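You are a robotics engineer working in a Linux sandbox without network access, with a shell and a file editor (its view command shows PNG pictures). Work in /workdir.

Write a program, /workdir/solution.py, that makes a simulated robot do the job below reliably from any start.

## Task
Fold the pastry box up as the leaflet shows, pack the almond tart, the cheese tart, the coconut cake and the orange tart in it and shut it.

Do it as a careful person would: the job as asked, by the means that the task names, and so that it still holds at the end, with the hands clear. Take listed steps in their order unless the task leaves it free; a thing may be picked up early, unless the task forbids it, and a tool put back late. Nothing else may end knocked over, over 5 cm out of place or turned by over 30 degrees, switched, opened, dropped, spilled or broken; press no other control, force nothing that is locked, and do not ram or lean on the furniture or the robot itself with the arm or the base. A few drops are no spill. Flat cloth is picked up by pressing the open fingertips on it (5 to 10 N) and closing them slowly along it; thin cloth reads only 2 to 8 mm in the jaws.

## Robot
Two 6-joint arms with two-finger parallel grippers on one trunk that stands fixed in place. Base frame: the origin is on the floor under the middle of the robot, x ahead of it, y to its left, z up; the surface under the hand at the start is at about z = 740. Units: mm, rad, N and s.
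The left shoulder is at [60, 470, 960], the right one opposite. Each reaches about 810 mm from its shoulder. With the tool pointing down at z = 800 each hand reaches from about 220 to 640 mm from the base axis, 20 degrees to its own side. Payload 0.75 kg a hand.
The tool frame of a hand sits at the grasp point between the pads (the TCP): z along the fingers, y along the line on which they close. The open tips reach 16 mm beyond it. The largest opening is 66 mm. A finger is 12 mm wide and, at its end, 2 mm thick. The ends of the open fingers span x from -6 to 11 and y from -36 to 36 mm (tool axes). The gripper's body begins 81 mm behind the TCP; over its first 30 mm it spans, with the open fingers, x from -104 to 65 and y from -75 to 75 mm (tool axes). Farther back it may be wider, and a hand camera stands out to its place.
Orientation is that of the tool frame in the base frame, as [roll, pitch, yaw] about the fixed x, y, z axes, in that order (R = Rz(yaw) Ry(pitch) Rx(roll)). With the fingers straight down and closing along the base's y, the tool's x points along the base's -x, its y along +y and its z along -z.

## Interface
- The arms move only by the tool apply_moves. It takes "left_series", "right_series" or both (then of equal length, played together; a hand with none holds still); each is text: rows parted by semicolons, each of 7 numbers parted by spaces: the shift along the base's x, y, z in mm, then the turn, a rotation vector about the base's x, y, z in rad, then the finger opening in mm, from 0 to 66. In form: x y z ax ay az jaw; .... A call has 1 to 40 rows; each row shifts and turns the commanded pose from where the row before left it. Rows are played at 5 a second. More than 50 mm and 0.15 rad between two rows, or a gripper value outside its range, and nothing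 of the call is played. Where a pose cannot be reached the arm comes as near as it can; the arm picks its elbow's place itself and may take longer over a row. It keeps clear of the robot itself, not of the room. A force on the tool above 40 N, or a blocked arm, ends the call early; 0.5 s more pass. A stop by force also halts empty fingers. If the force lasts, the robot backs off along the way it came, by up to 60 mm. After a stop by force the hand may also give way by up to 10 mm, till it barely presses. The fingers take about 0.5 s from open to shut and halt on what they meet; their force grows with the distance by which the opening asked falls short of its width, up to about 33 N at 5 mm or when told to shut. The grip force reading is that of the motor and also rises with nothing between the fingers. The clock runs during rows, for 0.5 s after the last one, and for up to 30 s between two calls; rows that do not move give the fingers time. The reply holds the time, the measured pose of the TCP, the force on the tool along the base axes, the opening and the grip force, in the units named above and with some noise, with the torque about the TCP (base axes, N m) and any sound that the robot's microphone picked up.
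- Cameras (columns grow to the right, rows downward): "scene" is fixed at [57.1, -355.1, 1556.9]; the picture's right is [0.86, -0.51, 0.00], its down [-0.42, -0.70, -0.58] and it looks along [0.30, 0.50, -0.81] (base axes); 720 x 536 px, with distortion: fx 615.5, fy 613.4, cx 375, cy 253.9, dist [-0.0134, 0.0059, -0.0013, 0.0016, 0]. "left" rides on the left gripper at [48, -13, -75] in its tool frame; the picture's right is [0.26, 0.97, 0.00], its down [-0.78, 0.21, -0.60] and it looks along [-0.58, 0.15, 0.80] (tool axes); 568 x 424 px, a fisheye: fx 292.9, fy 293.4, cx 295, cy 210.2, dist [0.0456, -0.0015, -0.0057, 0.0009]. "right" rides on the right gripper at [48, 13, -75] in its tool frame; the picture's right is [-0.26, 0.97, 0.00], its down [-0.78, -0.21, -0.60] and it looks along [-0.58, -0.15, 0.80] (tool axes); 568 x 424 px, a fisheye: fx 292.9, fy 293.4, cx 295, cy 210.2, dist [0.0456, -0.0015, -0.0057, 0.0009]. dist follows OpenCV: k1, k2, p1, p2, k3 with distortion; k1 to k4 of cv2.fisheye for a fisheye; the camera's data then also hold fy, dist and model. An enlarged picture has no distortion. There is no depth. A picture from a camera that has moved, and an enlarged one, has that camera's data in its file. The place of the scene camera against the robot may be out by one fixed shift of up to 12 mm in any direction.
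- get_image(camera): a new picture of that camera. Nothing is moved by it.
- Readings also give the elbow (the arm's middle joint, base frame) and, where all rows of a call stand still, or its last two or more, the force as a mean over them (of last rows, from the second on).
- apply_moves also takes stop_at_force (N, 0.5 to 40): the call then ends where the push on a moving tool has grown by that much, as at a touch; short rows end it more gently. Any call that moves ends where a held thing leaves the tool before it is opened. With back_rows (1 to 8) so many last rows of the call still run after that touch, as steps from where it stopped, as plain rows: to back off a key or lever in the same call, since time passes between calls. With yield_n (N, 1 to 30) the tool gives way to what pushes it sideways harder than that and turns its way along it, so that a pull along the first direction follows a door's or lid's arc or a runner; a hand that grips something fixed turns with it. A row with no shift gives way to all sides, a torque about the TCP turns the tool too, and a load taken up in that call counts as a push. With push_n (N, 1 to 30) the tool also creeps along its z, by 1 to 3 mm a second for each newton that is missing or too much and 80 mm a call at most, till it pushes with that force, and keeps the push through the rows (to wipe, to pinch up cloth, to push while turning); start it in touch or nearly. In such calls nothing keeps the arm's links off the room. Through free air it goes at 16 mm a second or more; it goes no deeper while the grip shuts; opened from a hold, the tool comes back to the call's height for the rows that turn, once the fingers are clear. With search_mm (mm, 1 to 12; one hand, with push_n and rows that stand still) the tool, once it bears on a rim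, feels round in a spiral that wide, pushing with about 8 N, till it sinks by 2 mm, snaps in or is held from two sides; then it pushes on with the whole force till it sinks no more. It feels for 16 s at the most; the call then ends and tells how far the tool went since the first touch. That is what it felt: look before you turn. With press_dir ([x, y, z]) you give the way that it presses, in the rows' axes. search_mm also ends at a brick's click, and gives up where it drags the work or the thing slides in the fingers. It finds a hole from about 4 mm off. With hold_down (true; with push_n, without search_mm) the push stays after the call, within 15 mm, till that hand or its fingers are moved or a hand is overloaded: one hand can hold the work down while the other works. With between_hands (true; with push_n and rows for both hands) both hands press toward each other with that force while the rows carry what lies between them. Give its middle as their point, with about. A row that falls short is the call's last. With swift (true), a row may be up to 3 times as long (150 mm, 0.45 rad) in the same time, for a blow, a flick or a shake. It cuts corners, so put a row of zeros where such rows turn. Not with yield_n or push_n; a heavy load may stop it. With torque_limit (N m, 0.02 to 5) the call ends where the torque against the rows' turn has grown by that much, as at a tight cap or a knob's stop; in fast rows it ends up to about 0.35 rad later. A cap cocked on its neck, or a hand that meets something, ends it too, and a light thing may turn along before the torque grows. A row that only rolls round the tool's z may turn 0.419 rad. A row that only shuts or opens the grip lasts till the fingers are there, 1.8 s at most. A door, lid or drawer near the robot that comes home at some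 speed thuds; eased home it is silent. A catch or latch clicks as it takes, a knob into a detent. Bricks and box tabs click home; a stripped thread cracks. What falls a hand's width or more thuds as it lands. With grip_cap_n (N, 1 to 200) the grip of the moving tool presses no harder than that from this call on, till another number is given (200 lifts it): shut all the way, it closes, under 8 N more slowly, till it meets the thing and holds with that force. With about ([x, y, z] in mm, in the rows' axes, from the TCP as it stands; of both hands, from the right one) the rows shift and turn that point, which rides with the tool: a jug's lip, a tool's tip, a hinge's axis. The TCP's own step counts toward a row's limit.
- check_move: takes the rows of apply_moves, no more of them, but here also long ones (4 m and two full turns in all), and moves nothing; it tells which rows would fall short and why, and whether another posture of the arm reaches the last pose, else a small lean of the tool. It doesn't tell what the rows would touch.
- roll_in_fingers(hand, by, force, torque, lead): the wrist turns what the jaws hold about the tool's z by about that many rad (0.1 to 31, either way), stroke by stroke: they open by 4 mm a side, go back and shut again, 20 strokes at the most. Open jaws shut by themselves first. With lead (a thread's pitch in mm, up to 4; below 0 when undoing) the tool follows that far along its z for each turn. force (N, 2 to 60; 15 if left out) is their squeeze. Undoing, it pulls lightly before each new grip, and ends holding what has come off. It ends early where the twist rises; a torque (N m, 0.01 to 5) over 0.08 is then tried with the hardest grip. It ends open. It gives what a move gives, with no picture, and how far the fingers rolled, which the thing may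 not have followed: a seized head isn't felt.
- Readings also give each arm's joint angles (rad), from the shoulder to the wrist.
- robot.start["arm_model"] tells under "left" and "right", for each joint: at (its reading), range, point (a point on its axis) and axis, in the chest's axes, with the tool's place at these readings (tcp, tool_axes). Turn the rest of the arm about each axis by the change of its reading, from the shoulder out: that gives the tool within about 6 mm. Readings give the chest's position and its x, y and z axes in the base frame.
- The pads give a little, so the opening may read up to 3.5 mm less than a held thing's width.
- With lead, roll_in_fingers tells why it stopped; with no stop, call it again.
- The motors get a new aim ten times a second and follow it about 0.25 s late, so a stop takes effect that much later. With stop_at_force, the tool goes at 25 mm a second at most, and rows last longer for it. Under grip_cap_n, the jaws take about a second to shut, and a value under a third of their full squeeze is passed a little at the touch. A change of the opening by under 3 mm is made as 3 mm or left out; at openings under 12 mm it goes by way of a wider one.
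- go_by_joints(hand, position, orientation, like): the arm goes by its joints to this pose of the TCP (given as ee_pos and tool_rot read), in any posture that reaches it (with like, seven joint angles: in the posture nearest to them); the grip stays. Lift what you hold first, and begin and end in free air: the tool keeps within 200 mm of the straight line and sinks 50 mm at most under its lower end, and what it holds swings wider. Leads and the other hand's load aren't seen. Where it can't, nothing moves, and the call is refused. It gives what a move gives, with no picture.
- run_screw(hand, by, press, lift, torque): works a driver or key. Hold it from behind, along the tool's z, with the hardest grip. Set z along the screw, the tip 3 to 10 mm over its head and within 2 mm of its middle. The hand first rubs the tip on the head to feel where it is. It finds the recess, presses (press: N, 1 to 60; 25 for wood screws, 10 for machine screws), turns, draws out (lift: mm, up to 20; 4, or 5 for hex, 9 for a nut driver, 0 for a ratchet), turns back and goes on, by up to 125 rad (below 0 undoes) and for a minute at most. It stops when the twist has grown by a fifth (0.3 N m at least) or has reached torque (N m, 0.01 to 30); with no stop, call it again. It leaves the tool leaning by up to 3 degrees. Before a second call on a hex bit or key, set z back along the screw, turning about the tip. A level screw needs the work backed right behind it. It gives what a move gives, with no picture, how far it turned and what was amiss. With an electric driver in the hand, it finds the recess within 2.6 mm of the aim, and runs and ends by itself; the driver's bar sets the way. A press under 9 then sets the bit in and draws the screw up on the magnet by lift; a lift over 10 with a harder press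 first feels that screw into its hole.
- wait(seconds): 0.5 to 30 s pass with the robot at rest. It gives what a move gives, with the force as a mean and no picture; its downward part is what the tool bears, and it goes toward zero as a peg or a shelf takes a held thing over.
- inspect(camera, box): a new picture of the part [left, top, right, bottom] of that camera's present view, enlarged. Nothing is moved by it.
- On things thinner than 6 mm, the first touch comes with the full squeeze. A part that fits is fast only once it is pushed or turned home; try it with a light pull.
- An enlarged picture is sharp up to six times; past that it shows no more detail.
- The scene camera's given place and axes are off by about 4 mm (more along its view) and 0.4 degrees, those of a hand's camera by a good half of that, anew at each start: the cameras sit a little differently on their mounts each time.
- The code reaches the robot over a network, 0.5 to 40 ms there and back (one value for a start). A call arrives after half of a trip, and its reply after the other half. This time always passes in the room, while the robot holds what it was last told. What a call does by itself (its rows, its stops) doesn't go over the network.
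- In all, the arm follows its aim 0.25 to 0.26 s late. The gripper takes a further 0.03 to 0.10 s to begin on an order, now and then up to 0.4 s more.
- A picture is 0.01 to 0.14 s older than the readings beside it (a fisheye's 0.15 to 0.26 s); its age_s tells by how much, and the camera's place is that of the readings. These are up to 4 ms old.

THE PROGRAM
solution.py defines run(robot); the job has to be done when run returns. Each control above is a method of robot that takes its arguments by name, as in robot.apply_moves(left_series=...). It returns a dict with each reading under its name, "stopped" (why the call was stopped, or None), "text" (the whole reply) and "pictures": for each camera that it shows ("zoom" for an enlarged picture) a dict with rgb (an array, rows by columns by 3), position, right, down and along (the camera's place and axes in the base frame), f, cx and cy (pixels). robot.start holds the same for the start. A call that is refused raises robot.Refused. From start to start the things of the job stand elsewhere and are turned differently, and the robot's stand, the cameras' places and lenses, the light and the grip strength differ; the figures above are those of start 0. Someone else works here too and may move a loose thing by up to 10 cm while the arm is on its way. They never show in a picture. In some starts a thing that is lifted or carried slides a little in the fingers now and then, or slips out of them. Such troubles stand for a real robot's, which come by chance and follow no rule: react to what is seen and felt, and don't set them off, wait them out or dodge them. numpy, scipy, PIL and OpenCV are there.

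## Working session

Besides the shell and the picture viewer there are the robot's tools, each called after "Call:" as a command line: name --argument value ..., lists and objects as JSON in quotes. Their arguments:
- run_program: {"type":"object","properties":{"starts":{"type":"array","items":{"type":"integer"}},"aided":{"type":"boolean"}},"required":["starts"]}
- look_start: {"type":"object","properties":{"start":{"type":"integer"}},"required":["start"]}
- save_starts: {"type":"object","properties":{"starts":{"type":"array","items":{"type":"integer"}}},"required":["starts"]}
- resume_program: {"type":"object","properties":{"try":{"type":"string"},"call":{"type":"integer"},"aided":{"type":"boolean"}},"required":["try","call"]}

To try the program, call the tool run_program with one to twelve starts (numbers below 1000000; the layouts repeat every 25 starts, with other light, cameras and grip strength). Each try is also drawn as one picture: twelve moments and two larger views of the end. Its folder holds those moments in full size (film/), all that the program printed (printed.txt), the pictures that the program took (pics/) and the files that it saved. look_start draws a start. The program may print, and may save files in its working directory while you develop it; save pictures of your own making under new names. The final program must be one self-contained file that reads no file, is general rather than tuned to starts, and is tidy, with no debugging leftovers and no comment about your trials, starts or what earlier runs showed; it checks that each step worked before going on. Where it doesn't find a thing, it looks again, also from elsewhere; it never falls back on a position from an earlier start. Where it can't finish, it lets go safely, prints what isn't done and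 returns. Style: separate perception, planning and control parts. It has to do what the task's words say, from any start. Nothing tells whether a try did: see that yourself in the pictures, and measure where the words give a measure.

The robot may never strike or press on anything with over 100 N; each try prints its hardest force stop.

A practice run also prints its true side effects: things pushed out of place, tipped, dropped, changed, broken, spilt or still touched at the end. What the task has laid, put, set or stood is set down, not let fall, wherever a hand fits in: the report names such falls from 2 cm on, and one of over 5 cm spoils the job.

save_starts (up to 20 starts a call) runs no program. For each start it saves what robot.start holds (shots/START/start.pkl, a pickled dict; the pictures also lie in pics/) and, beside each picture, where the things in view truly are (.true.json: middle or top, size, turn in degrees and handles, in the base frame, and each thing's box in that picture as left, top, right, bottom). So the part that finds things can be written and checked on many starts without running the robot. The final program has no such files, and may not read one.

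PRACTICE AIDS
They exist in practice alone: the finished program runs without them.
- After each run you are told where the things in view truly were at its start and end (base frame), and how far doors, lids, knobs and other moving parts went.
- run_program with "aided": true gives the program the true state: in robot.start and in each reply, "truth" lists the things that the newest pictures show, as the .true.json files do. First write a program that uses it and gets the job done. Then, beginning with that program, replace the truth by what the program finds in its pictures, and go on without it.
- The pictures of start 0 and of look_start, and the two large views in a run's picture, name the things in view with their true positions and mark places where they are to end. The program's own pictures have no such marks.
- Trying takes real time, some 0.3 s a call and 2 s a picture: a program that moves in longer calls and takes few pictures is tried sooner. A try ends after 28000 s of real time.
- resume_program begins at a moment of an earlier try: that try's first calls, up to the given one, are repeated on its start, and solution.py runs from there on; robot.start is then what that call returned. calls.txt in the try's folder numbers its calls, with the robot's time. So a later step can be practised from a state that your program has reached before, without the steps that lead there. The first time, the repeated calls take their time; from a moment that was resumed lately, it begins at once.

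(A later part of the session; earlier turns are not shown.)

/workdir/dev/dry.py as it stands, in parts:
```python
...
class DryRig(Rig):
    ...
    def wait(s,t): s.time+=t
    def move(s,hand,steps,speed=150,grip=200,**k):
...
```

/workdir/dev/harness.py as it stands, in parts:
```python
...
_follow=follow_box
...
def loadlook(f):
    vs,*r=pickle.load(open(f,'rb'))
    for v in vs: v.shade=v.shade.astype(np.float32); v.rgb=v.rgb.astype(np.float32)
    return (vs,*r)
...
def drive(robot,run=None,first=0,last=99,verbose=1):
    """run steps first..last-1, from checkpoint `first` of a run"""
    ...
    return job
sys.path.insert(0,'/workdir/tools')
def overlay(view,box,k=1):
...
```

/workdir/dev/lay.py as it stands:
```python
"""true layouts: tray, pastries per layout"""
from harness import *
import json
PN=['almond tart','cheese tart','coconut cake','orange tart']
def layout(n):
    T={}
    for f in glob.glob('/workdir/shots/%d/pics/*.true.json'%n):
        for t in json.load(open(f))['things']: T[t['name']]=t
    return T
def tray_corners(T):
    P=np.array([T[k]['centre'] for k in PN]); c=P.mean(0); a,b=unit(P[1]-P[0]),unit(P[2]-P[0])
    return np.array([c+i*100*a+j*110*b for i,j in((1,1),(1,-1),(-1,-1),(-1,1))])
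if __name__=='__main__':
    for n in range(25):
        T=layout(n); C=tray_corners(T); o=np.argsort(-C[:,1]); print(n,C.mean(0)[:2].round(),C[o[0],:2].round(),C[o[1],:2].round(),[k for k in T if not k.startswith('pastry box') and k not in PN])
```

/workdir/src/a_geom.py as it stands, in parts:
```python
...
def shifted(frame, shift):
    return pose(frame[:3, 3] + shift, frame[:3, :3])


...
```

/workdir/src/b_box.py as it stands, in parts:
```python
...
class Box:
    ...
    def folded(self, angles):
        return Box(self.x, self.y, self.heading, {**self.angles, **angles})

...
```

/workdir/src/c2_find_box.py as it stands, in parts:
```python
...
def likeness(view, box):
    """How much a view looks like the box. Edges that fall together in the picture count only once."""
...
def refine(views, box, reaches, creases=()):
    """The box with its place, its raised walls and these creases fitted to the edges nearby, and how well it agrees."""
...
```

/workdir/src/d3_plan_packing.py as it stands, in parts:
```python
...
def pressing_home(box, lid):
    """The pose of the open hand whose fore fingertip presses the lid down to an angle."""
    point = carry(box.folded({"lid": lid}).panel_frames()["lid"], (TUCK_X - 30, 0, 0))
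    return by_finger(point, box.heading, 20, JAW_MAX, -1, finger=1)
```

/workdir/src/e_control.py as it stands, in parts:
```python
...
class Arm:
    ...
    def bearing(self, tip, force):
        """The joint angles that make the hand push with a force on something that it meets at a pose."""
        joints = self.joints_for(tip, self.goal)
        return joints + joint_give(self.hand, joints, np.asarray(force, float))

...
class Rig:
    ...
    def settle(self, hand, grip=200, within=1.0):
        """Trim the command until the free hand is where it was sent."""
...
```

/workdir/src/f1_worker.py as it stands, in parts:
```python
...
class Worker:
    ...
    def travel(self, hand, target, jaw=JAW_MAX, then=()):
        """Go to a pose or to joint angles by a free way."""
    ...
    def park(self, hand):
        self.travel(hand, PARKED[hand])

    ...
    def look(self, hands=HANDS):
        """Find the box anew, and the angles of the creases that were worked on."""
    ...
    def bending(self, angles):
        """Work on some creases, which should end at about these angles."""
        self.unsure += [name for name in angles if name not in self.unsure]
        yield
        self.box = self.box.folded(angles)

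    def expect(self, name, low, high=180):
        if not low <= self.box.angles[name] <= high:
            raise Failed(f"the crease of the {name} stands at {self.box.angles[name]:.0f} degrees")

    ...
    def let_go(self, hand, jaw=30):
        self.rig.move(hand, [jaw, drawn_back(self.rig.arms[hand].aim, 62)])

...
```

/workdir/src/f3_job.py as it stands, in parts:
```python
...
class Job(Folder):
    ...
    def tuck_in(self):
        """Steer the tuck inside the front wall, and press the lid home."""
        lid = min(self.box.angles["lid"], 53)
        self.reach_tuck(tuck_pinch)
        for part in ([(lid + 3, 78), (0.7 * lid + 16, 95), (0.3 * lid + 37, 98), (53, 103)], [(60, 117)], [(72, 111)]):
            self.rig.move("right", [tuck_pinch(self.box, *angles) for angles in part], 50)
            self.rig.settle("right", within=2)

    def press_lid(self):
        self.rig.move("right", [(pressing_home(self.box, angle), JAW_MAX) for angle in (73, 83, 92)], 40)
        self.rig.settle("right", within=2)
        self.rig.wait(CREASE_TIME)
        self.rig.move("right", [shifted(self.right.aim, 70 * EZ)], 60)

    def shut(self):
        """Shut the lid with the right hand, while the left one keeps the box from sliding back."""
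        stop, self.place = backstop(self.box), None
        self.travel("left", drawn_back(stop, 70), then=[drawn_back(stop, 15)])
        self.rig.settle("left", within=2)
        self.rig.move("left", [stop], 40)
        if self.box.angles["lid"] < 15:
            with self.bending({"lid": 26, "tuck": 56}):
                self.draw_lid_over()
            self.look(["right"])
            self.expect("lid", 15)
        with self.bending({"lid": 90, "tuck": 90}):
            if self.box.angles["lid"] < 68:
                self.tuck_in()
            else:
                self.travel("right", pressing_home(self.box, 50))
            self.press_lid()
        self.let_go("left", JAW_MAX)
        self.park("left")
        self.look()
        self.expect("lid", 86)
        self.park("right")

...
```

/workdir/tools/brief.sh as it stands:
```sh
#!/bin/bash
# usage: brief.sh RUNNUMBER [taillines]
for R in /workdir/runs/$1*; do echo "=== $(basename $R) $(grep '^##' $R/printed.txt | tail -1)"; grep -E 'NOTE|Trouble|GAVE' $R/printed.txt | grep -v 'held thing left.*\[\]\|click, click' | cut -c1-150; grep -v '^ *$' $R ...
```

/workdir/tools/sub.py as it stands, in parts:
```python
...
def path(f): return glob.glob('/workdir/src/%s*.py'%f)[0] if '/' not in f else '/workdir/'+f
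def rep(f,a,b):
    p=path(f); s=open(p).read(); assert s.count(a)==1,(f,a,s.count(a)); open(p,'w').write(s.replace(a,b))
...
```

View /tmp/m1.png

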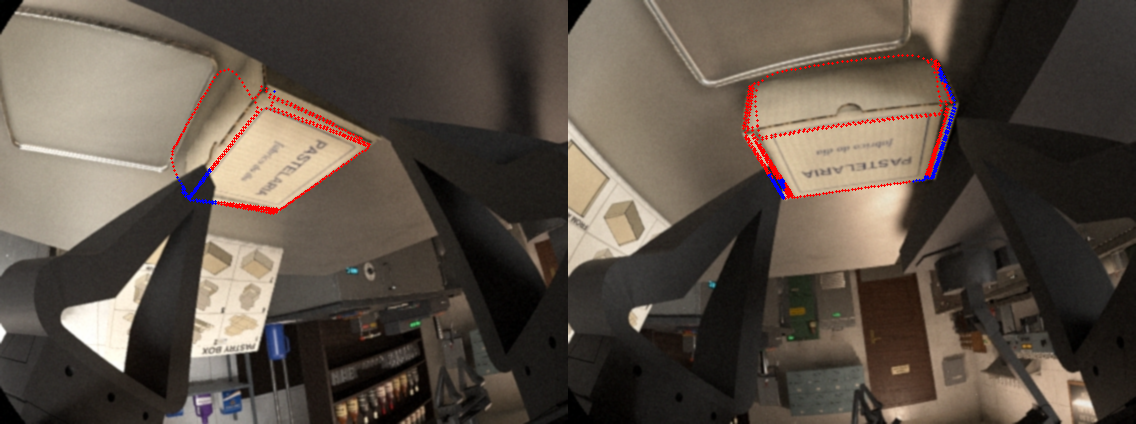

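```bash
cd /workdir && grep -H 'LOOK' runs/06[4-9]*/printed.txt runs/07*/printed.txt | grep -E 'lid=[0-9]+\((9[01]|8.)\)|lid=(9.|8.) ' | cut -c1-170; cat > /tmp/t1.py <<'E'
from harness import *
import harness as H
for f in sorted(glob.glob('/workdir/runs/06[6-9]*/look_*.pkl')+glob.glob('/workdir/runs/07*/look_*.pkl')):
    if int(f[-7:-4])<500: continue
    vs,box,unsure,b,T=loadlook(f)
    if T['lid']['now']<60: continue
    box=Box(box.x,box.y,box.heading,box.angles)
    for B in (box.angles['back'],90):
        bb=box.folded({'lid':90,'tuck':90,'back':B,'left wing':90,'right wing':90})
        b,a=H._follow(vs,bb,['lid']); print(f[14:],'%.0f'%B,'%.2f'%a,vec(*b.place),'B %.1f lid %.1f'%(b.angles['back'],b.angles['lid']))
    out=[]
    for lid in (76,80,84,87,90):
        t,a=refine(vs,b.folded({'lid':lid,'back':90,'tuck':180-lid}),(6,4,3))
        out.append('%d: %.1f/%.2f B%.0f'%(lid,sum(likeness(v,t) for v in vs),a,t.angles['back']))
    print('   ',out)
E
tools/py /tmp/t1.py
```

```text
runs/066_start3/printed.txt:  552 LOOK 0.81 [327.   70.   88.9] [329.  72.  89.] F=91(89) B=92 lid=90 tuck=90 LF=90 RF=90 LB=90 RB=90 Lo=90 Lt=90(94) Li=90(86) Ro=90 Rt=9
runs/068_start7/printed.txt:  596 LOOK 0.77 [312.7 110.   86.9] [313. 114.  87.] F=91(89) B=91 lid=90 tuck=90 LF=90 RF=90 LB=90 RB=90 Lo=90 Lt=90(93) Li=90(86) Ro=90 Rt=9
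runs/071_start15/printed.txt:  615 LOOK 0.71 [ 305.1  110.5 -266.4] [298. 112.  95.] F=88(89) B=93 lid=84(91) tuck=63(89) LF=90 RF=90 LB=90 RB=90 Lo=90 Lt=90(93) Li=90(86
runs/071_start15/printed.txt:  623 LOOK 0.64 [ 306.9  109.4 -264.3] [298. 112.  95.] F=89 B=94(91) lid=84(91) tuck=63(89) LF=90 RF=90 LB=90 RB=90 Lo=90 Lt=90(93) Li=90(86
runs/071_start15/printed.txt:  641 LOOK 0.79 [ 304.2  106.8 -266.3] [297. 109.  95.] F=89 B=91 lid=93(91) tuck=68(88) LF=90 RF=90 LB=90 RB=90 Lo=90 Lt=90(93) Li=90(86) Ro
066_start3/look_552.pkl 90 0.72 [329.3  70.2  89. ] B 90.3 lid 93.6
066_start3/look_552.pkl 90 0.73 [329.1  70.1  89. ] B 90.3 lid 93.5
    ['76: 31.3/0.61 B90', '80: 36.6/0.62 B91', '84: 47.4/0.70 B91', '87: 52.9/0.71 B90', '90: 51.2/0.73 B91']
068_start7/look_596.pkl 94 0.77 [312.7 110.   86.9] B 91.3 lid 89.8
068_start7/look_596.pkl 90 0.79 [312.9 111.3  86.7] B 93.2 lid 87.9
    ['76: 29.3/0.60 B91', '80: 33.1/0.67 B91', '84: 46.6/0.73 B91', '87: 52.2/0.76 B90', '90: 52.3/0.74 B90']
071_start15/look_615.pkl 93 0.72 [ 305.   111.8 -266.1] B 94.1 lid 82.5
071_start15/look_615.pkl 90 0.69 [ 305.1  110.8 -266.1] B 92.0 lid 85.2
    ['76: 16.0/0.57 B90', '80: 18.6/0.61 B91', '84: 30.3/0.69 B91', '87: 34.7/0.67 B90', '90: 31.6/0.77 B91']
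071_start15/look_623.pkl 93 0.79 [ 304.8  111.3 -266. ] B 92.5 lid 90.5
071_start15/look_623.pkl 90 0.81 [ 304.3  111.2 -266.1] B 93.1 lid 87.9
    ['76: 16.7/0.59 B91', '80: 20.7/0.59 B90', '84: 32.3/0.70 B91', '87: 37.8/0.70 B90', '90: 36.1/0.76 B91']
071_start15/look_641.pkl 94 0.79 [ 304.3  107.5 -266.5] B 91.3 lid 92.2
071_start15/look_641.pkl 90 0.81 [ 303.8  107.3 -266.2] B 91.9 lid 89.4
    ['76: 21.8/0.63 B91', '80: 25.9/0.64 B91', '84: 37.9/0.74 B91', '87: 42.3/0.72 B90', '90: 40.7/0.79 B91']
```

```bash
cd /workdir && cat > /tmp/e1.py <<'E'
import sys; sys.path.insert(0,'/workdir/tools')
from sub import *
rep('f3','''        self.rig.move("right", [(pressing_home(self.box, angle), JAW_MAX) for angle in (73, 83, 92)], 40)
        self.rig.settle("right", within=2)
        self.rig.wait(CREASE_TIME)
        self.rig.move("right", [shifted(self.right.aim, 70 * EZ)], 60)
''','''        way = [pressing_home(self.box, angle) for angle in (73, 83, 92)]
        self.rig.move("right", [*((tip, JAW_MAX) for tip in way), self.right.bearing(way[-1], -5 * EZ)], 40)
        self.rig.wait(CREASE_TIME)
        self.right.trim = np.zeros(6)
        self.rig.move("right", [self.right.joints, shifted(self.right.tip, 70 * EZ)], 60)
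''')
rep('f3','''        with self.bending({"lid": 90, "tuck": 90}):
            if self.box.angles["lid"] < 68:
                self.tuck_in()
            else:
                self.travel("right", pressing_home(self.box, 50))
            self.press_lid()
        self.let_go("left", JAW_MAX)
        self.park("left")
        self.look()
        self.expect("lid", 86)
''','''        with self.bending({"lid": 90}):
            if self.box.angles["lid"] < 68:
                self.tuck_in()
            else:
                self.travel("right", pressing_home(self.box, 50))
            self.press_lid()
        self.box = self.box.folded({"tuck": 90, "back": 90})
        self.let_go("left", JAW_MAX)
        self.park("left")
        self.look()
        self.unsure = ["lid", "tuck"]
        self.expect("lid", 177 - self.box.angles["back"])
''')
E
python3 /tmp/e1.py && cat > solution.py <<'E'
import sys; sys.path.insert(0,'/workdir/dev')
from harness import *
@guarded
def run(robot):
    job=drive(robot)
E
tools/py dev/dry.py 99 1 2>&1 | tail -5
```

```text
layout 1
t 882.3
```

Call:
run_program --starts '[1,4,5,6,8,10,11,17]' --aided true

```text
start 1: the program ran to its end; ended at 758 s after 417 calls; force stops 0; side effects: none; picture: runs/072_start1/film.png
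truly, at the start (base frame, mm): pastry box middle [311.0, 190.0, 741.0], turned -53.0 degrees; almond tart middle [358.0, -209.0, 755.0], turned 111.0 degrees; pastry box inside top [314.0, 192.0, 743.0], turned -53.0 degrees; cheese tart middle [443.0, -177.0, 755.0], turned 151.0 degrees; coconut cake middle [323.0, -116.0, 755.0], turned -169.0 degrees; orange tart middle [407.0, -83.0, 755.0], turned -129.0 degrees; red staff t-shirt middle [388.0, -387.0, 784.0], its own corners (two of the hem, then the upper outer ends) [[379.0, -293.0, 744.0], [407.0, -397.0, 742.0], [258.0, -306.0, 752.0], [447.0, -317.0, 741.0]], the middle of its top edge [355.0, -498.0, 745.0], 12% lying open; small baking tray middle [383.0, -146.0, 745.0], turned 21.0 degrees; pastry box front wall middle [234.0, 132.0, 741.0], turned to 0.0 degrees (shut 90.0, open 0.0); pastry box right front ear middle [306.0, 36.0, 741.0], turned to -0.0 degrees (shut 90.0, open 0.0); pastry box right outer wall middle [386.0, 90.0, 741.0], turned to 0.0 degrees (shut 90.0, open 0.0); pastry box right wall top middle [406.0, 63.0, 741.0], turned to 0.0 degrees (shut 90.0, open 0.0); pastry box right inner wall middle [426.0, 37.0, 741.0], turned to 0.0 degrees (shut 90.0, open 0.0); pastry box left front ear middle [163.0, 228.0, 741.0], turned to -0.0 degrees (shut 90.0, open 0.0); pastry box back wall middle [389.0, 248.0, 741.0], turned to -0.0 degrees (shut 90.0, open 0.0); pastry box left outer wall middle [237.0, 289.0, 741.0], turned to 0.0 degrees (shut 90.0, open 0.0)
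truly, at the end (base frame, mm): pastry box middle [350.0, 268.0, 741.0], turned -93.0 degrees; almond tart middle [358.0, -209.0, 755.0], turned 111.0 degrees; pastry box inside top [354.0, 268.0, 743.0], turned -93.0 degrees; cheese tart middle [443.0, -177.0, 755.0], turned 151.0 degrees; coconut cake middle [323.0, -116.0, 755.0], turned -169.0 degrees; orange tart middle [407.0, -83.0, 755.0], turned -129.0 degrees; pastry box left front ear middle [316.0, 361.0, 772.0], turned to 87.8 degrees (shut 90.0, open 0.0); pastry box left lid wing middle [423.0, 370.0, 869.0], turned to 0.5 degrees (shut 90.0, open 0.0); pastry box left inner wall middle [358.0, 439.0, 791.0], turned to 23.8 degrees (shut 90.0, open 0.0); pastry box tuck flap middle [420.0, 265.0, 959.0], turned to 0.0 degrees (shut 90.0, open 0.0); pastry box front wall middle [282.0, 271.0, 772.0], turned to 87.1 degrees (shut 90.0, open 0.0); pastry box left wall top middle [357.0, 422.0, 763.0], turned to 19.2 degrees (shut 90.0, open 0.0); pastry box left outer wall middle [355.0, 390.0, 751.0], turned to 18.4 degrees (shut 90.0, open 0.0); pastry box lid middle [419.0, 265.0, 867.0], turned to 1.1 degrees (shut 90.0, open 0.0); pastry box left back ear middle [392.0, 358.0, 772.0], turned to 87.0 degrees (shut 90.0, open 0.0); pastry box back wall middle [417.0, 265.0, 772.0], turned to 88.3 degrees (shut 90.0, open 0.0)
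truly, parts that move: pastry box front wall turns from 90 (shut) to 0 (open) degrees: 0 at the start, 0 to 150.2 on the way, 87.1 at the end; pastry box right front ear turns from 90 (shut) to 0 (open) degrees: -0 at the start, -36.4 to 1.4 on the way, -11.3 at the end; pastry box right outer wall turns from 90 (shut) to 0 (open) degrees: 0 at the start, -1.2 to 3.4 on the way, 0.6 at the end; pastry box right wall top turns from 90 (shut) to 0 (open) degrees: 0 at the start, -0.2 to 0.3 on the way, 0 at the end; pastry box right inner wall turns from 90 (shut) to 0 (open) degrees: 0 at the start, 0 to 0.6 on the way, 0.1 at the end; pastry box left front ear turns from 90 (shut) to 0 (open) degrees: -0 at the start, -37.2 to 147.3 on the way, 87.8 at the end; pastry box back wall turns from 90 (shut) to 0 (open) degrees: -0 at the start, -0 to 155 on the way, 88.3 at the end; pastry box left outer wall turns from 90 (shut) to 0 (open) degrees: 0 at the start, 0 to 81.5 on the way, 18.4 at the end

start 4: the program ran to its end; ended at 1223 s after 662 calls; force stops 1, the hardest at 46 N; side effects: none; picture: runs/072_start4/film.png
truly, at the start (base frame, mm): pastry box middle [392.0, 252.0, 741.0], turned -56.0 degrees; almond tart middle [464.0, -199.0, 755.0], turned 134.0 degrees; pastry box inside top [396.0, 254.0, 743.0], turned -56.0 degrees; cheese tart middle [528.0, -137.0, 755.0], turned 174.0 degrees; coconut cake middle [394.0, -128.0, 755.0], turned -146.0 degrees; orange tart middle [458.0, -65.0, 755.0], turned -106.0 degrees; small baking tray middle [461.0, -132.0, 745.0], turned 44.0 degrees; pastry box front wall middle [312.0, 198.0, 741.0], turned to 0.0 degrees (shut 90.0, open 0.0); pastry box right front ear middle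 [379.0, 99.0, 741.0], turned to -0.0 degrees (shut 90.0, open 0.0); pastry box right outer wall middle [461.0, 149.0, 741.0], turned to 0.0 degrees (shut 90.0, open 0.0); pastry box right wall top middle [480.0, 120.0, 741.0], turned to 0.0 degrees (shut 90.0, open 0.0); pastry box right inner wall middle [498.0, 93.0, 741.0], turned to 0.0 degrees (shut 90.0, open 0.0); pastry box back wall middle [473.0, 306.0, 741.0], turned to -0.0 degrees (shut 90.0, open 0.0); pastry box right back ear middle [538.0, 205.0, 741.0], turned to 0.0 degrees (shut 90.0, open 0.0); pastry box left front ear middle [246.0, 299.0, 741.0], turned to -0.0 degrees (shut 90.0, open 0.0); pastry box left outer wall middle [324.0, 355.0, 741.0], turned to 0.0 degrees (shut 90.0, open 0.0)
truly, at the end (base frame, mm): pastry box middle [331.0, 103.0, 741.0], turned -26.0 degrees; almond tart middle [350.0, 65.0, 754.0], turned 160.0 degrees; pastry box inside top [333.0, 107.0, 743.0], turned -26.0 degrees; orange tart middle [312.0, 148.0, 754.0], turned -97.0 degrees; red staff t-shirt middle [438.0, -387.0, 784.0], its own corners (two of the hem, then the upper outer ends) [[429.0, -293.0, 744.0], [457.0, -397.0, 742.0], [308.0, -306.0, 752.0], [497.0, -317.0, 741.0]], the middle of its top edge [405.0, -498.0, 745.0], 12% lying open
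truly, parts that move: pastry box front wall turns from 90 (shut) to 0 (open) degrees: 0 at the start, 0 to 148.4 on the way, 89.8 at the end; pastry box right front ear turns from 90 (shut) to 0 (open) degrees: -0 at the start, -28 to 145.5 on the way, 89.6 at the end; pastry box right outer wall turns from 90 (shut) to 0 (open) degrees: 0 at the start, -0.1 to 90.4 on the way, 89.6 at the end; pastry box right wall top turns from 90 (shut) to 0 (open) degrees: 0 at the start, -0.5 to 99.3 on the way, 92.9 at the end; pastry box right inner wall turns from 90 (shut) to 0 (open) degrees: 0 at the start, 0 to 110.5 on the way, 86.4 at the end; pastry box back wall turns from 90 (shut) to 0 (open) degrees: -0 at the start, -0.4 to 148.6 on the way, 90.6 at the end; pastry box right back ear turns from 90 (shut) to 0 (open) degrees: 0 at the start, -29.9 to 146.7 on the way, 89.6 at the end; pastry box left front ear turns from 90 (shut) to 0 (open) degrees: -0 at the start, -29.7 to 144.7 on the way, 89.6 at the end

start 5: the program ran to its end; ended at 607 s after 345 calls; force stops 0; side effects: none; picture: runs/072_start5/film.png
truly, at the start (base frame, mm): pastry box middle [391.0, 218.0, 741.0], turned -63.0 degrees; almond tart middle [354.0, -67.0, 755.0], turned -24.0 degrees; pastry box inside top [394.0, 219.0, 743.0], turned -63.0 degrees; cheese tart middle [318.0, -149.0, 755.0], turned 16.0 degrees; coconut cake middle [446.0, -107.0, 755.0], turned 56.0 degrees; orange tart middle [409.0, -189.0, 755.0], turned 96.0 degrees; small baking tray middle [382.0, -128.0, 745.0], turned -114.0 degrees; pastry box front wall middle [304.0, 174.0, 741.0], turned to 0.0 degrees (shut 90.0, open 0.0); pastry box right front ear middle [359.0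, 67.0, 741.0], turned to -0.0 degrees (shut 90.0, open 0.0); pastry box right outer wall middle [447.0, 107.0, 741.0], turned to 0.0 degrees (shut 90.0, open 0.0); pastry box right wall top middle [462.0, 77.0, 741.0], turned to 0.0 degrees (shut 90.0, open 0.0); pastry box right inner wall middle [477.0, 47.0, 741.0], turned to 0.0 degrees (shut 90.0, open 0.0); pastry box left front ear middle [251.0, 281.0, 741.0], turned to -0.0 degrees (shut 90.0, open 0.0); pastry box left outer wall middle [335.0, 328.0, 741.0], turned to 0.0 degrees (shut 90.0, open 0.0); pastry box back wall middle [478.0, 261.0, 741.0], turned to -0.0 degrees (shut 90.0, open 0.0); pastry box right back ear middle [530.0, 154.0, 741.0], turned to 0.0 degrees (shut 90.0, open 0.0)
truly, at the end (base frame, mm): pastry box middle [349.0, 269.0, 741.0], turned -101.0 degrees; almond tart middle [354.0, -67.0, 755.0], turned -24.0 degrees; pastry box inside top [353.0, 268.0, 743.0], turned -101.0 degrees; cheese tart middle [318.0, -149.0, 755.0], turned 16.0 degrees; coconut cake middle [446.0, -107.0, 755.0], turned 56.0 degrees; orange tart middle [409.0, -189.0, 755.0], turned 96.0 degrees; pastry box left front ear middle [330.0, 370.0, 771.0], turned to 79.9 degrees (shut 90.0, open 0.0); pastry box front wall middle [283.0, 282.0, 772.0], turned to 88.9 degrees (shut 90.0, open 0.0); pastry box left lid wing middle [452.0, 356.0, 868.0], turned to 1.3 degrees (shut 90.0, open 0.0); pastry box tuck flap middle [445.0, 251.0, 957.0], turned to -0.0 degrees (shut 90.0, open 0.0); pastry box left back ear middle [407.0, 351.0, 775.0], turned to 87.8 degrees (shut 90.0, open 0.0); pastry box left outer wall middle [373.0, 391.0, 742.0], turned to 0.0 degrees (shut 90.0, open 0.0); pastry box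 lid middle [432.0, 253.0, 866.0], turned to 0.4 degrees (shut 90.0, open 0.0); pastry box left wall top middle [379.0, 424.0, 742.0], turned to 0.1 degrees (shut 90.0, open 0.0); pastry box left inner wall middle [385.0, 457.0, 742.0], turned to 0.0 degrees (shut 90.0, open 0.0); pastry box right front ear middle [256.0, 166.0, 771.0], turned to -9.7 degrees (shut 90.0, open 0.0)
truly, parts that move: pastry box front wall turns from 90 (shut) to 0 (open) degrees: 0 at the start, 0 to 148.3 on the way, 88.9 at the end; pastry box right front ear turns from 90 (shut) to 0 (open) degrees: -0 at the start, -27.8 to 1.3 on the way, -9.7 at the end; pastry box right outer wall turns from 90 (shut) to 0 (open) degrees: 0 at the start, -0.7 to 1.7 on the way, 0.1 at the end; pastry box right wall top turns from 90 (shut) to 0 (open) degrees: 0 at the start, -0.3 to 0.5 on the way, -0.1 at the end; pastry box right inner wall turns from 90 (shut) to 0 (open) degrees: 0 at the start, 0 to 0.5 on the way, 0.2 at the end; pastry box left front ear turns from 90 (shut) to 0 (open) degrees: -0 at the start, -28.7 to 146.7 on the way, 79.9 at the end; pastry box left outer wall turns from 90 (shut) to 0 (open) degrees: 0 at the start, -0.2 to 0.4 on the way, 0 at the end; pastry box back wall turns from 90 (shut) to 0 (open) degrees: -0 at the start, -0.5 to 148.8 on the way, 81.5 at the end

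start 6: the program ran to its end; ended at 1143 s after 632 calls; force stops 0; side effects: none; picture: runs/072_start6/film.png
truly, at the start (base frame, mm): pastry box middle [324.0, 266.0, 741.0], turned -90.0 degrees; almond tart middle [319.0, -83.0, 755.0], turned 23.0 degrees; pastry box inside top [328.0, 266.0, 743.0], turned -90.0 degrees; cheese tart middle [354.0, -167.0, 755.0], turned 63.0 degrees; coconut cake middle [412.0, -45.0, 755.0], turned 103.0 degrees; orange tart middle [446.0, -128.0, 755.0], turned 143.0 degrees; small baking tray middle [383.0, -106.0, 745.0], turned -67.0 degrees; pastry box back wall middle [421.0, 266.0, 741.0], turned to -0.0 degrees (shut 90.0, open 0.0); pastry box right outer wall middle [323.0, 142.0, 741.0], turned to 0.0 degrees (shut 90.0, open 0.0); pastry box right back ear middle [419.0, 146.0, 741.0], turned to 0.0 degrees (shut 90.0, open 0.0); pastry box right wall top middle [323.0, 109.0, 741.0], turned to 0.0 degrees (shut 90.0, open 0.0); pastry box front wall middle [227.0, 267.0, 741.0], turned to 0.0 degrees (shut 90.0, open 0.0); pastry box right inner wall middle [323.0, 75.0, 741.0], turned to 0.0 degrees (shut 90.0, open 0.0); pastry box right front ear middle [227.0, 147.0, 741.0], turned to -0.0 degrees (shut 90.0, open 0.0); pastry box left outer wall middle [324.0, 390.0, 741.0], turned to 0.0 degrees (shut 90.0, open 0.0); pastry box lid middle [516.0, 266.0, 741.0], turned to 0.0 degrees (shut 90.0, open 0.0)
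truly, at the end (base frame, mm): pastry box middle [309.0, 108.0, 741.0], turned 2.0 degrees; almond tart middle [341.0, 82.0, 754.0], turned 52.0 degrees; pastry box inside top [309.0, 112.0, 743.0], turned 2.0 degrees; cheese tart middle [276.0, 78.0, 754.0], turned 113.0 degrees; coconut cake middle [343.0, 140.0, 754.0], turned 97.0 degrees; orange tart middle [277.0, 136.0, 754.0], turned 161.0 degrees; red staff t-shirt middle [388.0, -387.0, 784.0], its own corners (two of the hem, then the upper outer ends) [[379.0, -293.0, 744.0], [407.0, -397.0, 742.0], [258.0, -306.0, 752.0], [447.0, -317.0, 741.0]], the middle of its top edge [355.0, -498.0, 745.0], 12% lying open
truly, parts that move: pastry box back wall turns from 90 (shut) to 0 (open) degrees: -0 at the start, -0 to 147.9 on the way, 91.2 at the end; pastry box right outer wall turns from 90 (shut) to 0 (open) degrees: 0 at the start, -3.4 to 90.1 on the way, 89.6 at the end; pastry box right back ear turns from 90 (shut) to 0 (open) degrees: 0 at the start, -27.8 to 139.5 on the way, 89.6 at the end; pastry box right wall top turns from 90 (shut) to 0 (open) degrees: 0 at the start, -0.2 to 99.1 on the way, 93.3 at the end; pastry box front wall turns from 90 (shut) to 0 (open) degrees: 0 at the start, 0 to 148 on the way, 89.2 at the end; pastry box right inner wall turns from 90 (shut) to 0 (open) degrees: 0 at the start, 0 to 106.8 on the way, 86 at the end; pastry box right front ear turns from 90 (shut) to 0 (open) degrees: -0 at the start, -27.8 to 151.6 on the way, 89.6 at the end; pastry box left outer wall turns from 90 (shut) to 0 (open) degrees: 0 at the start, -0.1 to 90.4 on the way, 89.6 at the end

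start 8: the program ran to its end; ended at 868 s after 444 calls; force stops 0; side effects: none; picture: runs/072_start8/film.png
truly, at the start (base frame, mm): pastry box middle [317.0, 289.0, 741.0], turned -72.0 degrees; almond tart middle [282.0, -31.0, 755.0], turned 2.0 degrees; pastry box inside top [321.0, 290.0, 743.0], turned -72.0 degrees; cheese tart middle [284.0, -121.0, 755.0], turned 42.0 degrees; coconut cake middle [382.0, -28.0, 755.0], turned 82.0 degrees; orange tart middle [384.0, -118.0, 755.0], turned 122.0 degrees; small baking tray middle [333.0, -74.0, 745.0], turned -88.0 degrees; pastry box back wall middle [410.0, 319.0, 741.0], turned to -0.0 degrees (shut 90.0, open 0.0); pastry box right back ear middle [446.0, 205.0, 741.0], turned to 0.0 degrees (shut 90.0, open 0.0); pastry box right outer wall middle [356.0, 171.0, 741.0], turned to 0.0 degrees (shut 90.0, open 0.0); pastry box left back ear middle [371.0, 432.0, 741.0], turned to 0.0 degrees (shut 90.0, open 0.0); pastry box lid middle [500.0, 348.0, 741.0], turned to 0.0 degrees (shut 90.0, open 0.0); pastry box left outer wall middle [279.0, 407.0, 741.0], turned to 0.0 degrees (shut 90.0, open 0.0); pastry box front wall middle [225.0, 259.0, 741.0], turned to 0.0 degrees (shut 90.0, open 0.0); pastry box right wall top middle [366.0, 139.0, 741.0], turned to 0.0 degrees (shut 90.0, open 0.0); pastry box right lid wing middle [535.0, 249.0, 741.0], turned to 0.0 degrees (shut 90.0, open 0.0)
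truly, at the end (base frame, mm): pastry box middle [348.0, 177.0, 741.0], turned 80.0 degrees; almond tart middle [282.0, -31.0, 755.0], turned 2.0 degrees; pastry box inside top [344.0, 178.0, 743.0], turned 80.0 degrees; cheese tart middle [284.0, -121.0, 755.0], turned 42.0 degrees; coconut cake middle [382.0, -28.0, 755.0], turned 82.0 degrees; orange tart middle [384.0, -118.0, 755.0], turned 122.0 degrees; pastry box left wall top middle [333.0, 88.0, 803.0], turned to 83.3 degrees (shut 90.0, open 0.0); pastry box left lid wing middle [264.0, 85.0, 869.0], turned to 0.8 degrees (shut 90.0, open 0.0); pastry box right wall top middle [363.0, 266.0, 803.0], turned to 88.4 degrees (shut 90.0, open 0.0); pastry box right lid wing middle [300.0, 291.0, 869.0], turned to 1.0 degrees (shut 90.0, open 0.0); pastry box left outer wall middle [332.0, 85.0, 772.0], turned to 89.6 degrees (shut 90.0, open 0.0); pastry box left inner wall middle [333.0, 92.0, 773.0], turned to 96.0 degrees (shut 90.0, open 0.0); pastry box tuck flap middle [281.0, 188.0, 959.0], turned to 0.0 degrees (shut 90.0, open 0.0); pastry box right outer wall middle [364.0, 269.0, 772.0], turned to 89.6 degrees (shut 90.0, open 0.0); pastry box right inner wall middle [362.0, 262.0, 773.0], turned to 90.9 degrees (shut 90.0, open 0.0); pastry box front wall middle [413.0, 166.0, 772.0], turned to 91.2 degrees (shut 90.0, open 0.0)
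truly, parts that move: pastry box back wall turns from 90 (shut) to 0 (open) degrees: -0 at the start, -0.2 to 151.9 on the way, 89.8 at the end; pastry box right back ear turns from 90 (shut) to 0 (open) degrees: 0 at the start, -43.8 to 145.2 on the way, 89.6 at the end; pastry box right outer wall turns from 90 (shut) to 0 (open) degrees: 0 at the start, -0.1 to 90.4 on the way, 89.6 at the end; pastry box left back ear turns from 90 (shut) to 0 (open) degrees: 0 at the start, -44.1 to 153.7 on the way, 89.6 at the end; pastry box lid turns from 90 (shut) to 0 (open) degrees: 0 at the start, -0.3 to 0.7 on the way, -0.2 at the end; pastry box left outer wall turns from 90 (shut) to 0 (open) degrees: 0 at the start, 0 to 90.4 on the way, 89.6 at the end; pastry box front wall turns from 90 (shut) to 0 (open) degrees: 0 at the start, -0.1 to 148 on the way, 91.2 at the end; pastry box right wall top turns from 90 (shut) to 0 (open) degrees: 0 at the start, -0.2 to 99.3 on the way, 88.4 at the end

start 10: the program ran to its end; ended at 575 s after 313 calls; force stops 0; side effects: none; picture: runs/072_start10/film.png
truly, at the start (base frame, mm): pastry box middle [317.0, 126.0, 741.0], turned -70.0 degrees; almond tart middle [247.0, -181.0, 755.0], turned 12.0 degrees; pastry box inside top [320.0, 127.0, 743.0], turned -70.0 degrees; cheese tart middle [265.0, -269.0, 755.0], turned 52.0 degrees; coconut cake middle [345.0, -160.0, 755.0], turned 92.0 degrees; orange tart middle [363.0, -248.0, 755.0], turned 132.0 degrees; pastry box right outer wall middle [359.0, 9.0, 741.0], turned to 0.0 degrees (shut 90.0, open 0.0); pastry box right wall top middle [370.0, -23.0, 741.0], turned to 0.0 degrees (shut 90.0, open 0.0); pastry box right back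 ear middle [447.0, 45.0, 741.0], turned to 0.0 degrees (shut 90.0, open 0.0); pastry box back wall middle [408.0, 158.0, 741.0], turned to -0.0 degrees (shut 90.0, open 0.0); red staff t-shirt middle [388.0, -437.0, 784.0], its own corners (two of the hem, then the upper outer ends) [[379.0, -343.0, 744.0], [407.0, -447.0, 742.0], [258.0, -356.0, 752.0], [447.0, -367.0, 741.0]], the middle of its top edge [355.0, -548.0, 745.0], 12% lying open; pastry box right front ear middle [267.0, -20.0, 741.0], turned to -0.0 degrees (shut 90.0, open 0.0); pastry box front wall middle [226.0, 93.0, 741.0], turned to 0.0 degrees (shut 90.0, open 0.0); pastry box right inner wall middle [381.0, -54.0, 741.0], turned to 0.0 degrees (shut 90.0, open 0.0); small baking tray middle [305.0, -215.0, 745.0], turned -78.0 degrees; pastry box left outer wall middle [275.0, 242.0, 741.0], turned to 0.0 degrees (shut 90.0, open 0.0)
truly, at the end (base frame, mm): pastry box middle [344.0, 268.0, 741.0], turned -97.0 degrees; almond tart middle [247.0, -181.0, 755.0], turned 12.0 degrees; pastry box inside top [348.0, 268.0, 743.0], turned -97.0 degrees; cheese tart middle [265.0, -269.0, 755.0], turned 52.0 degrees; coconut cake middle [345.0, -160.0, 755.0], turned 92.0 degrees; orange tart middle [363.0, -248.0, 755.0], turned 132.0 degrees; pastry box left front ear middle [318.0, 366.0, 772.0], turned to 81.7 degrees (shut 90.0, open 0.0); pastry box front wall middle [277.0, 276.0, 772.0], turned to 88.1 degrees (shut 90.0, open 0.0); pastry box left lid wing middle [441.0, 362.0, 868.0], turned to 1.2 degrees (shut 90.0, open 0.0); pastry box tuck flap middle [442.0, 256.0, 957.0], turned to 0.0 degrees (shut 90.0, open 0.0); pastry box left back ear middle [396.0, 352.0, 775.0], turned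 to 89.8 degrees (shut 90.0, open 0.0); pastry box left outer wall middle [359.0, 391.0, 742.0], turned to 0.0 degrees (shut 90.0, open 0.0); pastry box left wall top middle [363.0, 425.0, 742.0], turned to 0.8 degrees (shut 90.0, open 0.0); pastry box lid middle [429.0, 258.0, 866.0], turned to 0.4 degrees (shut 90.0, open 0.0); pastry box left inner wall middle [367.0, 458.0, 742.0], turned to 0.2 degrees (shut 90.0, open 0.0); pastry box back wall middle [414.0, 259.0, 772.0], turned to 81.1 degrees (shut 90.0, open 0.0)
truly, parts that move: pastry box right outer wall turns from 90 (shut) to 0 (open) degrees: 0 at the start, -0.1 to 1.2 on the way, 0 at the end; pastry box right wall top turns from 90 (shut) to 0 (open) degrees: 0 at the start, -0.2 to 0.6 on the way, -0 at the end; pastry box right back ear turns from 90 (shut) to 0 (open) degrees: 0 at the start, -27.8 to 0.7 on the way, -12.6 at the end; pastry box back wall turns from 90 (shut) to 0 (open) degrees: -0 at the start, -0 to 148 on the way, 81.1 at the end; pastry box right front ear turns from 90 (shut) to 0 (open) degrees: -0 at the start, -29.5 to 1.3 on the way, -11.5 at the end; pastry box front wall turns from 90 (shut) to 0 (open) degrees: 0 at the start, 0 to 148.7 on the way, 88.1 at the end; pastry box right inner wall turns from 90 (shut) to 0 (open) degrees: 0 at the start, 0 to 0.3 on the way, 0.2 at the end; pastry box left outer wall turns from 90 (shut) to 0 (open) degrees: 0 at the start, 0 to 1.6 on the way, 0 at the end

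start 11: the program ran to its end; ended at 745 s after 419 calls; force stops 3, the hardest at 46 N; side effects: none; picture: runs/072_start11/film.png
truly, at the start (base frame, mm): pastry box middle [394.0, 248.0, 741.0], turned -79.0 degrees; almond tart middle [399.0, -73.0, 755.0], turned -7.0 degrees; pastry box inside top [398.0, 249.0, 743.0], turned -79.0 degrees; cheese tart middle [388.0, -163.0, 755.0], turned 33.0 degrees; coconut cake middle [498.0, -85.0, 755.0], turned 73.0 degrees; orange tart middle [487.0, -175.0, 755.0], turned 113.0 degrees; small baking tray middle [443.0, -124.0, 745.0], turned -97.0 degrees; red staff t-shirt middle [438.0, -387.0, 784.0], its own corners (two of the hem, then the upper outer ends) [[429.0, -293.0, 744.0], [457.0, -397.0, 742.0], [308.0, -306.0, 752.0], [497.0, -317.0, 741.0]], the middle of its top edge [405.0, -498.0, 745.0], 12% lying open; pastry box right inner wall middle [429.0, 61.0, 741.0], turned to 0.0 degrees (shut 90.0, open 0.0); pastry box right front ear middle [322.0, 113.0, 741.0], turned to -0.0 degrees (shut 90.0, open 0.0); pastry box front wall middle [299.0, 231.0, 741.0], turned to 0.0 degrees (shut 90.0, open 0.0); pastry box right outer wall middle [417.0, 127.0, 741.0], turned to 0.0 degrees (shut 90.0, open 0.0); pastry box right wall top middle [423.0, 93.0, 741.0], turned to 0.0 degrees (shut 90.0, open 0.0); pastry box right back ear middle [510.0, 148.0, 741.0], turned to 0.0 degrees (shut 90.0, open 0.0); pastry box left front ear middle [278.0, 349.0, 741.0], turned to -0.0 degrees (shut 90.0, open 0.0); pastry box back wall middle [490.0, 266.0, 741.0], turned to -0.0 degrees (shut 90.0, open 0.0)
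truly, at the end (base frame, mm): pastry box middle [342.0, 283.0, 741.0], turned -86.0 degrees; almond tart middle [399.0, -73.0, 755.0], turned -7.0 degrees; pastry box inside top [346.0, 283.0, 743.0], turned -86.0 degrees; cheese tart middle [388.0, -163.0, 755.0], turned 33.0 degrees; coconut cake middle [498.0, -85.0, 755.0], turned 73.0 degrees; orange tart middle [487.0, -175.0, 755.0], turned 113.0 degrees; pastry box left inner wall middle [335.0, 383.0, 802.0], turned to 56.9 degrees (shut 90.0, open 0.0); pastry box left lid wing middle [401.0, 392.0, 869.0], turned to 0.9 degrees (shut 90.0, open 0.0); pastry box left wall top middle [332.0, 413.0, 792.0], turned to 58.6 degrees (shut 90.0, open 0.0); pastry box left front ear middle [296.0, 371.0, 773.0], turned to 86.6 degrees (shut 90.0, open 0.0); pastry box tuck flap middle [409.0, 288.0, 959.0], turned to -0.0 degrees (shut 90.0, open 0.0); pastry box left outer wall middle [334.0, 395.0, 765.0], turned to 51.0 degrees (shut 90.0, open 0.0); pastry box front wall middle [273.0, 278.0, 772.0], turned to 84.5 degrees (shut 90.0, open 0.0); pastry box lid middle [409.0, 288.0, 867.0], turned to 1.4 degrees (shut 90.0, open 0.0); pastry box left back ear middle [373.0, 376.0, 771.0], turned to 88.9 degrees (shut 90.0, open 0.0); pastry box back wall middle [409.0, 288.0, 772.0], turned to 88.9 degrees (shut 90.0, open 0.0)
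truly, parts that move: pastry box right inner wall turns from 90 (shut) to 0 (open) degrees: 0 at the start, 0 to 0.3 on the way, 0.2 at the end; pastry box right front ear turns from 90 (shut) to 0 (open) degrees: -0 at the start, -27.9 to 0.9 on the way, -9.7 at the end; pastry box front wall turns from 90 (shut) to 0 (open) degrees: 0 at the start, 0 to 148.4 on the way, 84.5 at the end; pastry box right outer wall turns from 90 (shut) to 0 (open) degrees: 0 at the start, -0.4 to 2.5 on the way, 0.4 at the end; pastry box right wall top turns from 90 (shut) to 0 (open) degrees: 0 at the start, -0.2 to 0.2 on the way, -0 at the end; pastry box right back ear turns from 90 (shut) to 0 (open) degrees: 0 at the start, -31.4 to 0.4 on the way, -14.3 at the end; pastry box left front ear turns from 90 (shut) to 0 (open) degrees: -0 at the start, -29.6 to 148.5 on the way, 86.6 at the end; pastry box back wall turns from 90 (shut) to 0 (open) degrees: -0 at the start, -0.1 to 148.9 on the way, 88.9 at the end

start 17: the program ran to its end; ended at 1149 s after 619 calls; force stops 0; side effects: none; picture: runs/072_start17/film.png
truly, at the start (base frame, mm): pastry box middle [325.0, 208.0, 741.0], turned -106.0 degrees; almond tart middle [355.0, -197.0, 755.0], turned 114.0 degrees; pastry box inside top [329.0, 207.0, 743.0], turned -106.0 degrees; cheese tart middle [437.0, -160.0, 755.0], turned 154.0 degrees; coconut cake middle [314.0, -105.0, 755.0], turned -166.0 degrees; orange tart middle [397.0, -69.0, 755.0], turned -126.0 degrees; pastry box back wall middle [418.0, 181.0, 741.0], turned to -0.0 degrees (shut 90.0, open 0.0); pastry box left outer wall middle [360.0, 327.0, 741.0], turned to 0.0 degrees (shut 90.0, open 0.0); pastry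 box front wall middle [232.0, 235.0, 741.0], turned to 0.0 degrees (shut 90.0, open 0.0); pastry box left back ear middle [451.0, 296.0, 741.0], turned to 0.0 degrees (shut 90.0, open 0.0); pastry box right outer wall middle [290.0, 89.0, 741.0], turned to 0.0 degrees (shut 90.0, open 0.0); pastry box left wall top middle [369.0, 360.0, 741.0], turned to 0.0 degrees (shut 90.0, open 0.0); pastry box right back ear middle [383.0, 66.0, 741.0], turned to 0.0 degrees (shut 90.0, open 0.0); pastry box left front ear middle [267.0, 350.0, 741.0], turned to -0.0 degrees (shut 90.0, open 0.0); pastry box lid middle [510.0, 154.0, 741.0], turned to 0.0 degrees (shut 90.0, open 0.0); pastry box right wall top middle [281.0, 57.0, 741.0], turned to 0.0 degrees (shut 90.0, open 0.0)
truly, at the end (base frame, mm): pastry box middle [319.0, 102.0, 741.0], turned 2.0 degrees; pastry box inside top [319.0, 106.0, 743.0], turned 2.0 degrees; coconut cake middle [350.0, 78.0, 754.0], turned -135.0 degrees; orange tart middle [351.0, 138.0, 754.0], turned -137.0 degrees; red staff t-shirt middle [388.0, -387.0, 784.0], its own corners (two of the hem, then the upper outer ends) [[379.0, -293.0, 744.0], [407.0, -397.0, 742.0], [258.0, -306.0, 752.0], [447.0, -317.0, 741.0]], the middle of its top edge [355.0, -498.0, 745.0], 12% lying open
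truly, parts that move: pastry box back wall turns from 90 (shut) to 0 (open) degrees: -0 at the start, -0 to 150.7 on the way, 91.2 at the end; pastry box left outer wall turns from 90 (shut) to 0 (open) degrees: 0 at the start, 0 to 90.4 on the way, 89.6 at the end; pastry box front wall turns from 90 (shut) to 0 (open) degrees: 0 at the start, 0 to 152.2 on the way, 89.2 at the end; pastry box left back ear turns from 90 (shut) to 0 (open) degrees: 0 at the start, -40.6 to 150.9 on the way, 89.6 at the end; pastry box right outer wall turns from 90 (shut) to 0 (open) degrees: 0 at the start, -0.9 to 90.4 on the way, 89.6 at the end; pastry box left wall top turns from 90 (shut) to 0 (open) degrees: 0 at the start, 0 to 98.5 on the way, 93 at the end; pastry box right back ear turns from 90 (shut) to 0 (open) degrees: 0 at the start, -39.2 to 138.2 on the way, 89.6 at the end; pastry box left front ear turns from 90 (shut) to 0 (open) degrees: -0 at the start, -44.7 to 148.7 on the way, 89.6 at the end
```

```bash
cd /workdir; tools/brief.sh 072 2
```

```text
=== 072_start1 ## 8 folding the left side
Trouble in folding the left side: the crease of the left outer stands at 35 degrees.
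Trouble in folding the left side: the crease of the left outer stands at 28 degrees.
Trouble in folding the left side: the crease of the left outer stands at 27 degrees.
Trouble in folding the left side: the crease of the left outer stands at 22 degrees.
Trouble in folding the left side: the crease of the left outer stands at 5 degrees.
GAVE UP
  417 LOOK 0.80 [344.4 265.1  -2.4] [350. 268.  -3.] F=90(87) B=89 lid=-2(1) LF=85(88) RF=-16(-11) LB=89(87) RB=-29(-26) Lo=5(18) Lt=83(19) Li=94(24) 0.3s
GAVE UP
=== 072_start10 ## 8 folding the left side
  call 220 NOTE None ["right hand out of reach, approached as far as the arm can: row 7 (row 7: the arm would meet the robot's body; short by 9.0 mm a
Trouble in folding the left side: a move ended early: out of reach.
  call 221 NOTE None ["right hand out of reach, approached as far as the arm can: row 1 (row 1: the arm would meet the robot's body; short by 5.0 mm a
  call 237 NOTE None ["right hand out of reach, approached as far as the arm can: row 6 (row 6: the arm would meet the robot's body; short by 5.0 mm a
Trouble in folding the left side: a move ended early: out of reach.
  call 238 NOTE None ["right hand out of reach, approached as far as the arm can: row 1 (row 1: the arm would meet the robot's body; short by 3.0 mm a
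  call 266 NOTE None ["right hand out of reach, approached as far as the arm can: row 5 (row 5: the arm would meet the robot's body; short by 4.0 mm a
Trouble in folding the left side: a move ended early: out of reach.
  call 267 NOTE None ["right hand out of reach, approached as far as the arm can: row 1 (row 1: the arm would meet the robot's body; short by 4.0 mm a
  call 283 NOTE None ["right hand out of reach, approached as far as the arm can: row 5 (row 5: the arm would meet the robot's body; short by 6.0 mm a
Trouble in folding the left side: a move ended early: out of reach.
  call 300 NOTE None ["right hand out of reach, approached as far as the arm can: row 5 (row 5: the arm would meet the robot's body; short by 9.0 mm a
Trouble in folding the left side: a move ended early: out of reach.
GAVE UP
  313 LOOK 0.87 [346.7 266.3  -7.7] [344. 268.  -7.] F=87 B=82 LF=82 RF=-12 LB=92(90) RB=-13 0.3s
GAVE UP
=== 072_start11 ## 8 folding the left side
Trouble in bringing the flat box into reach: the crease of the left back ear stands at 1 degrees.
  call 269 NOTE stopped in row 3 (left hand): the force on the tool passed its limit at 46 N (the readings []
Trouble in folding the left side: a move ended early: stopped in row 3 (left hand): the force on the tool passed its limit at 46 N (the readings are f
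Trouble in folding the left side: the tabs of the left side have not clicked.
  call 353 NOTE stopped in row 2 (left hand): the force on the tool passed its limit at 40 N (the readings []
Trouble in folding the left side: a move ended early: stopped in row 2 (left hand): the force on the tool passed its limit at 40 N (the readings are f
  call 379 NOTE stopped in row 2 (left hand): the force on the tool passed its limit at 40 N (the readings []
Trouble in folding the left side: a move ended early: stopped in row 2 (left hand): the force on the tool passed its limit at 40 N (the readings are f
Trouble in folding the left side: no free way for the left arm.
GAVE UP
  419 LOOK 0.82 [349.3 280.1   4.9] [342. 283.   4.] F=87(84) B=89 LF=90(87) RF=-12(-10) LB=90 RB=-16 Lo=48(51) Lt=31(59) Li=77(57) 2.4s
GAVE UP
=== 072_start17 ## 19 shutting the box
  618 LOOK 0.81 [ 314.1   99.7 -269. ] [319. 102.  92.] F=87(89) B=92 lid=91 tuck=90 LF=90 RF=90 LB=90 RB=90 Lo=90 Lt=90(93) Li=90(86) Ro=90 Rt=90(93) Ri=90(86) Lw=97 Rw=93 0.8s
== ck 20 call 619 t 1148.9
=== 072_start4 ## 19 shutting the box
  call 590 NOTE stopped in row 10 (right hand): the force on the tool passed its limit at 46 N (the readin []
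Trouble in shutting the box: a move ended early: stopped in row 10 (right hand): the force on the tool passed its limit at 46 N (the readings are from
Trouble in shutting the box: the crease of the lid stands at 56 degrees.
  661 LOOK 0.86 [ 325.9  101.7 -295.5] [331. 103.  64.] F=92(90) B=91 lid=91 tuck=90(88) LF=90 RF=90 LB=90 RB=90 Lo=90 Lt=90(93) Li=90(86) Ro=90 Rt=90(93) Ri=90(86) Lw=93 Rw=94 0.9s
== ck 20 call 662 t 1222.8
=== 072_start5 ## 8 folding the left side
Trouble in bringing the flat box into reach: the crease of the left back ear stands at 6 degrees.
  call 252 NOTE None ["right hand out of reach, approached as far as the arm can: row 3 (row 3: the arm would meet the robot's body; short by 7.0 mm a
Trouble in folding the left side: a move ended early: out of reach.
  call 269 NOTE None ["right hand out of reach, approached as far as the arm can: row 2 (row 2: the arm would meet the robot's body; short by 6.0 mm a
Trouble in folding the left side: a move ended early: out of reach.
  call 286 NOTE None ["right hand out of reach, approached as far as the arm can: row 2 (row 2: the arm would meet the robot's body; short by 12.0 mm 
Trouble in folding the left side: a move ended early: out of reach.
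  call 303 NOTE None ["right hand out of reach, approached as far as the arm can: row 2 (row 2: the arm would meet the robot's body; short by 10.0 mm 
Trouble in folding the left side: a move ended early: out of reach.
  call 332 NOTE None ["right hand out of reach, approached as far as the arm can: row 2 (row 2: the arm would meet the robot's body; short by 11.0 mm 
Trouble in folding the left side: a move ended early: out of reach.
GAVE UP
  345 LOOK 0.88 [353.4 267.4 -11.4] [349. 269. -11.] F=91(89) B=82 LF=80 RF=-11 LB=88 RB=-15 0.3s
GAVE UP
=== 072_start6 ## 19 shutting the box
Trouble in packing the coconut cake: a move ended early: stopped in row 7 (right hand): the held thing left the tool; the commanded pose is now the me
  631 LOOK 0.80 [ 309.5  105.  -268.2] [309. 108.  92.] F=91(89) B=91 lid=91 tuck=90 LF=90 RF=90 LB=90 RB=90 Lo=90 Lt=90(93) Li=90(86) Ro=90 Rt=90(93) Ri=90(86) Lw=94 Rw=92 0.8s
== ck 20 call 632 t 1142.6
=== 072_start8 ## 11 folding the right side
  call 341 NOTE stopped in row 19 (left hand): the arm was blocked; the commanded pose is now the measured []
Trouble in folding the right side: a move ended early: stopped in row 19 (left hand): the arm was blocked; the commanded pose is now the measured one.
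Trouble in folding the right side: the tabs of the right side have not clicked.
Trouble in folding the right side: no free way for the left arm.
  call 415 NOTE None ['left hand out of reach, approached as far as the arm can: row 6 (row 6: the arm would meet the other arm; short by 15.0 mm and 
Trouble in folding the right side: a move ended early: out of reach.
  call 416 NOTE None ['left hand out of reach, approached as far as the arm can: row 1 (row 1: the arm would meet the other arm; short by 9.0 mm and 0
Trouble in folding the right side: no free way for the left arm.
GAVE UP
  443 LOOK 0.82 [ 352.4  173.9 -190. ] [348. 177. 170.] F=91 B=90 LF=90 RF=88 LB=90 RB=86(90) Lo=90 Lt=90(83) Li=90(96) Ro=90 Rt=84(88) Ri=78(91) 1.3s
GAVE UP
```

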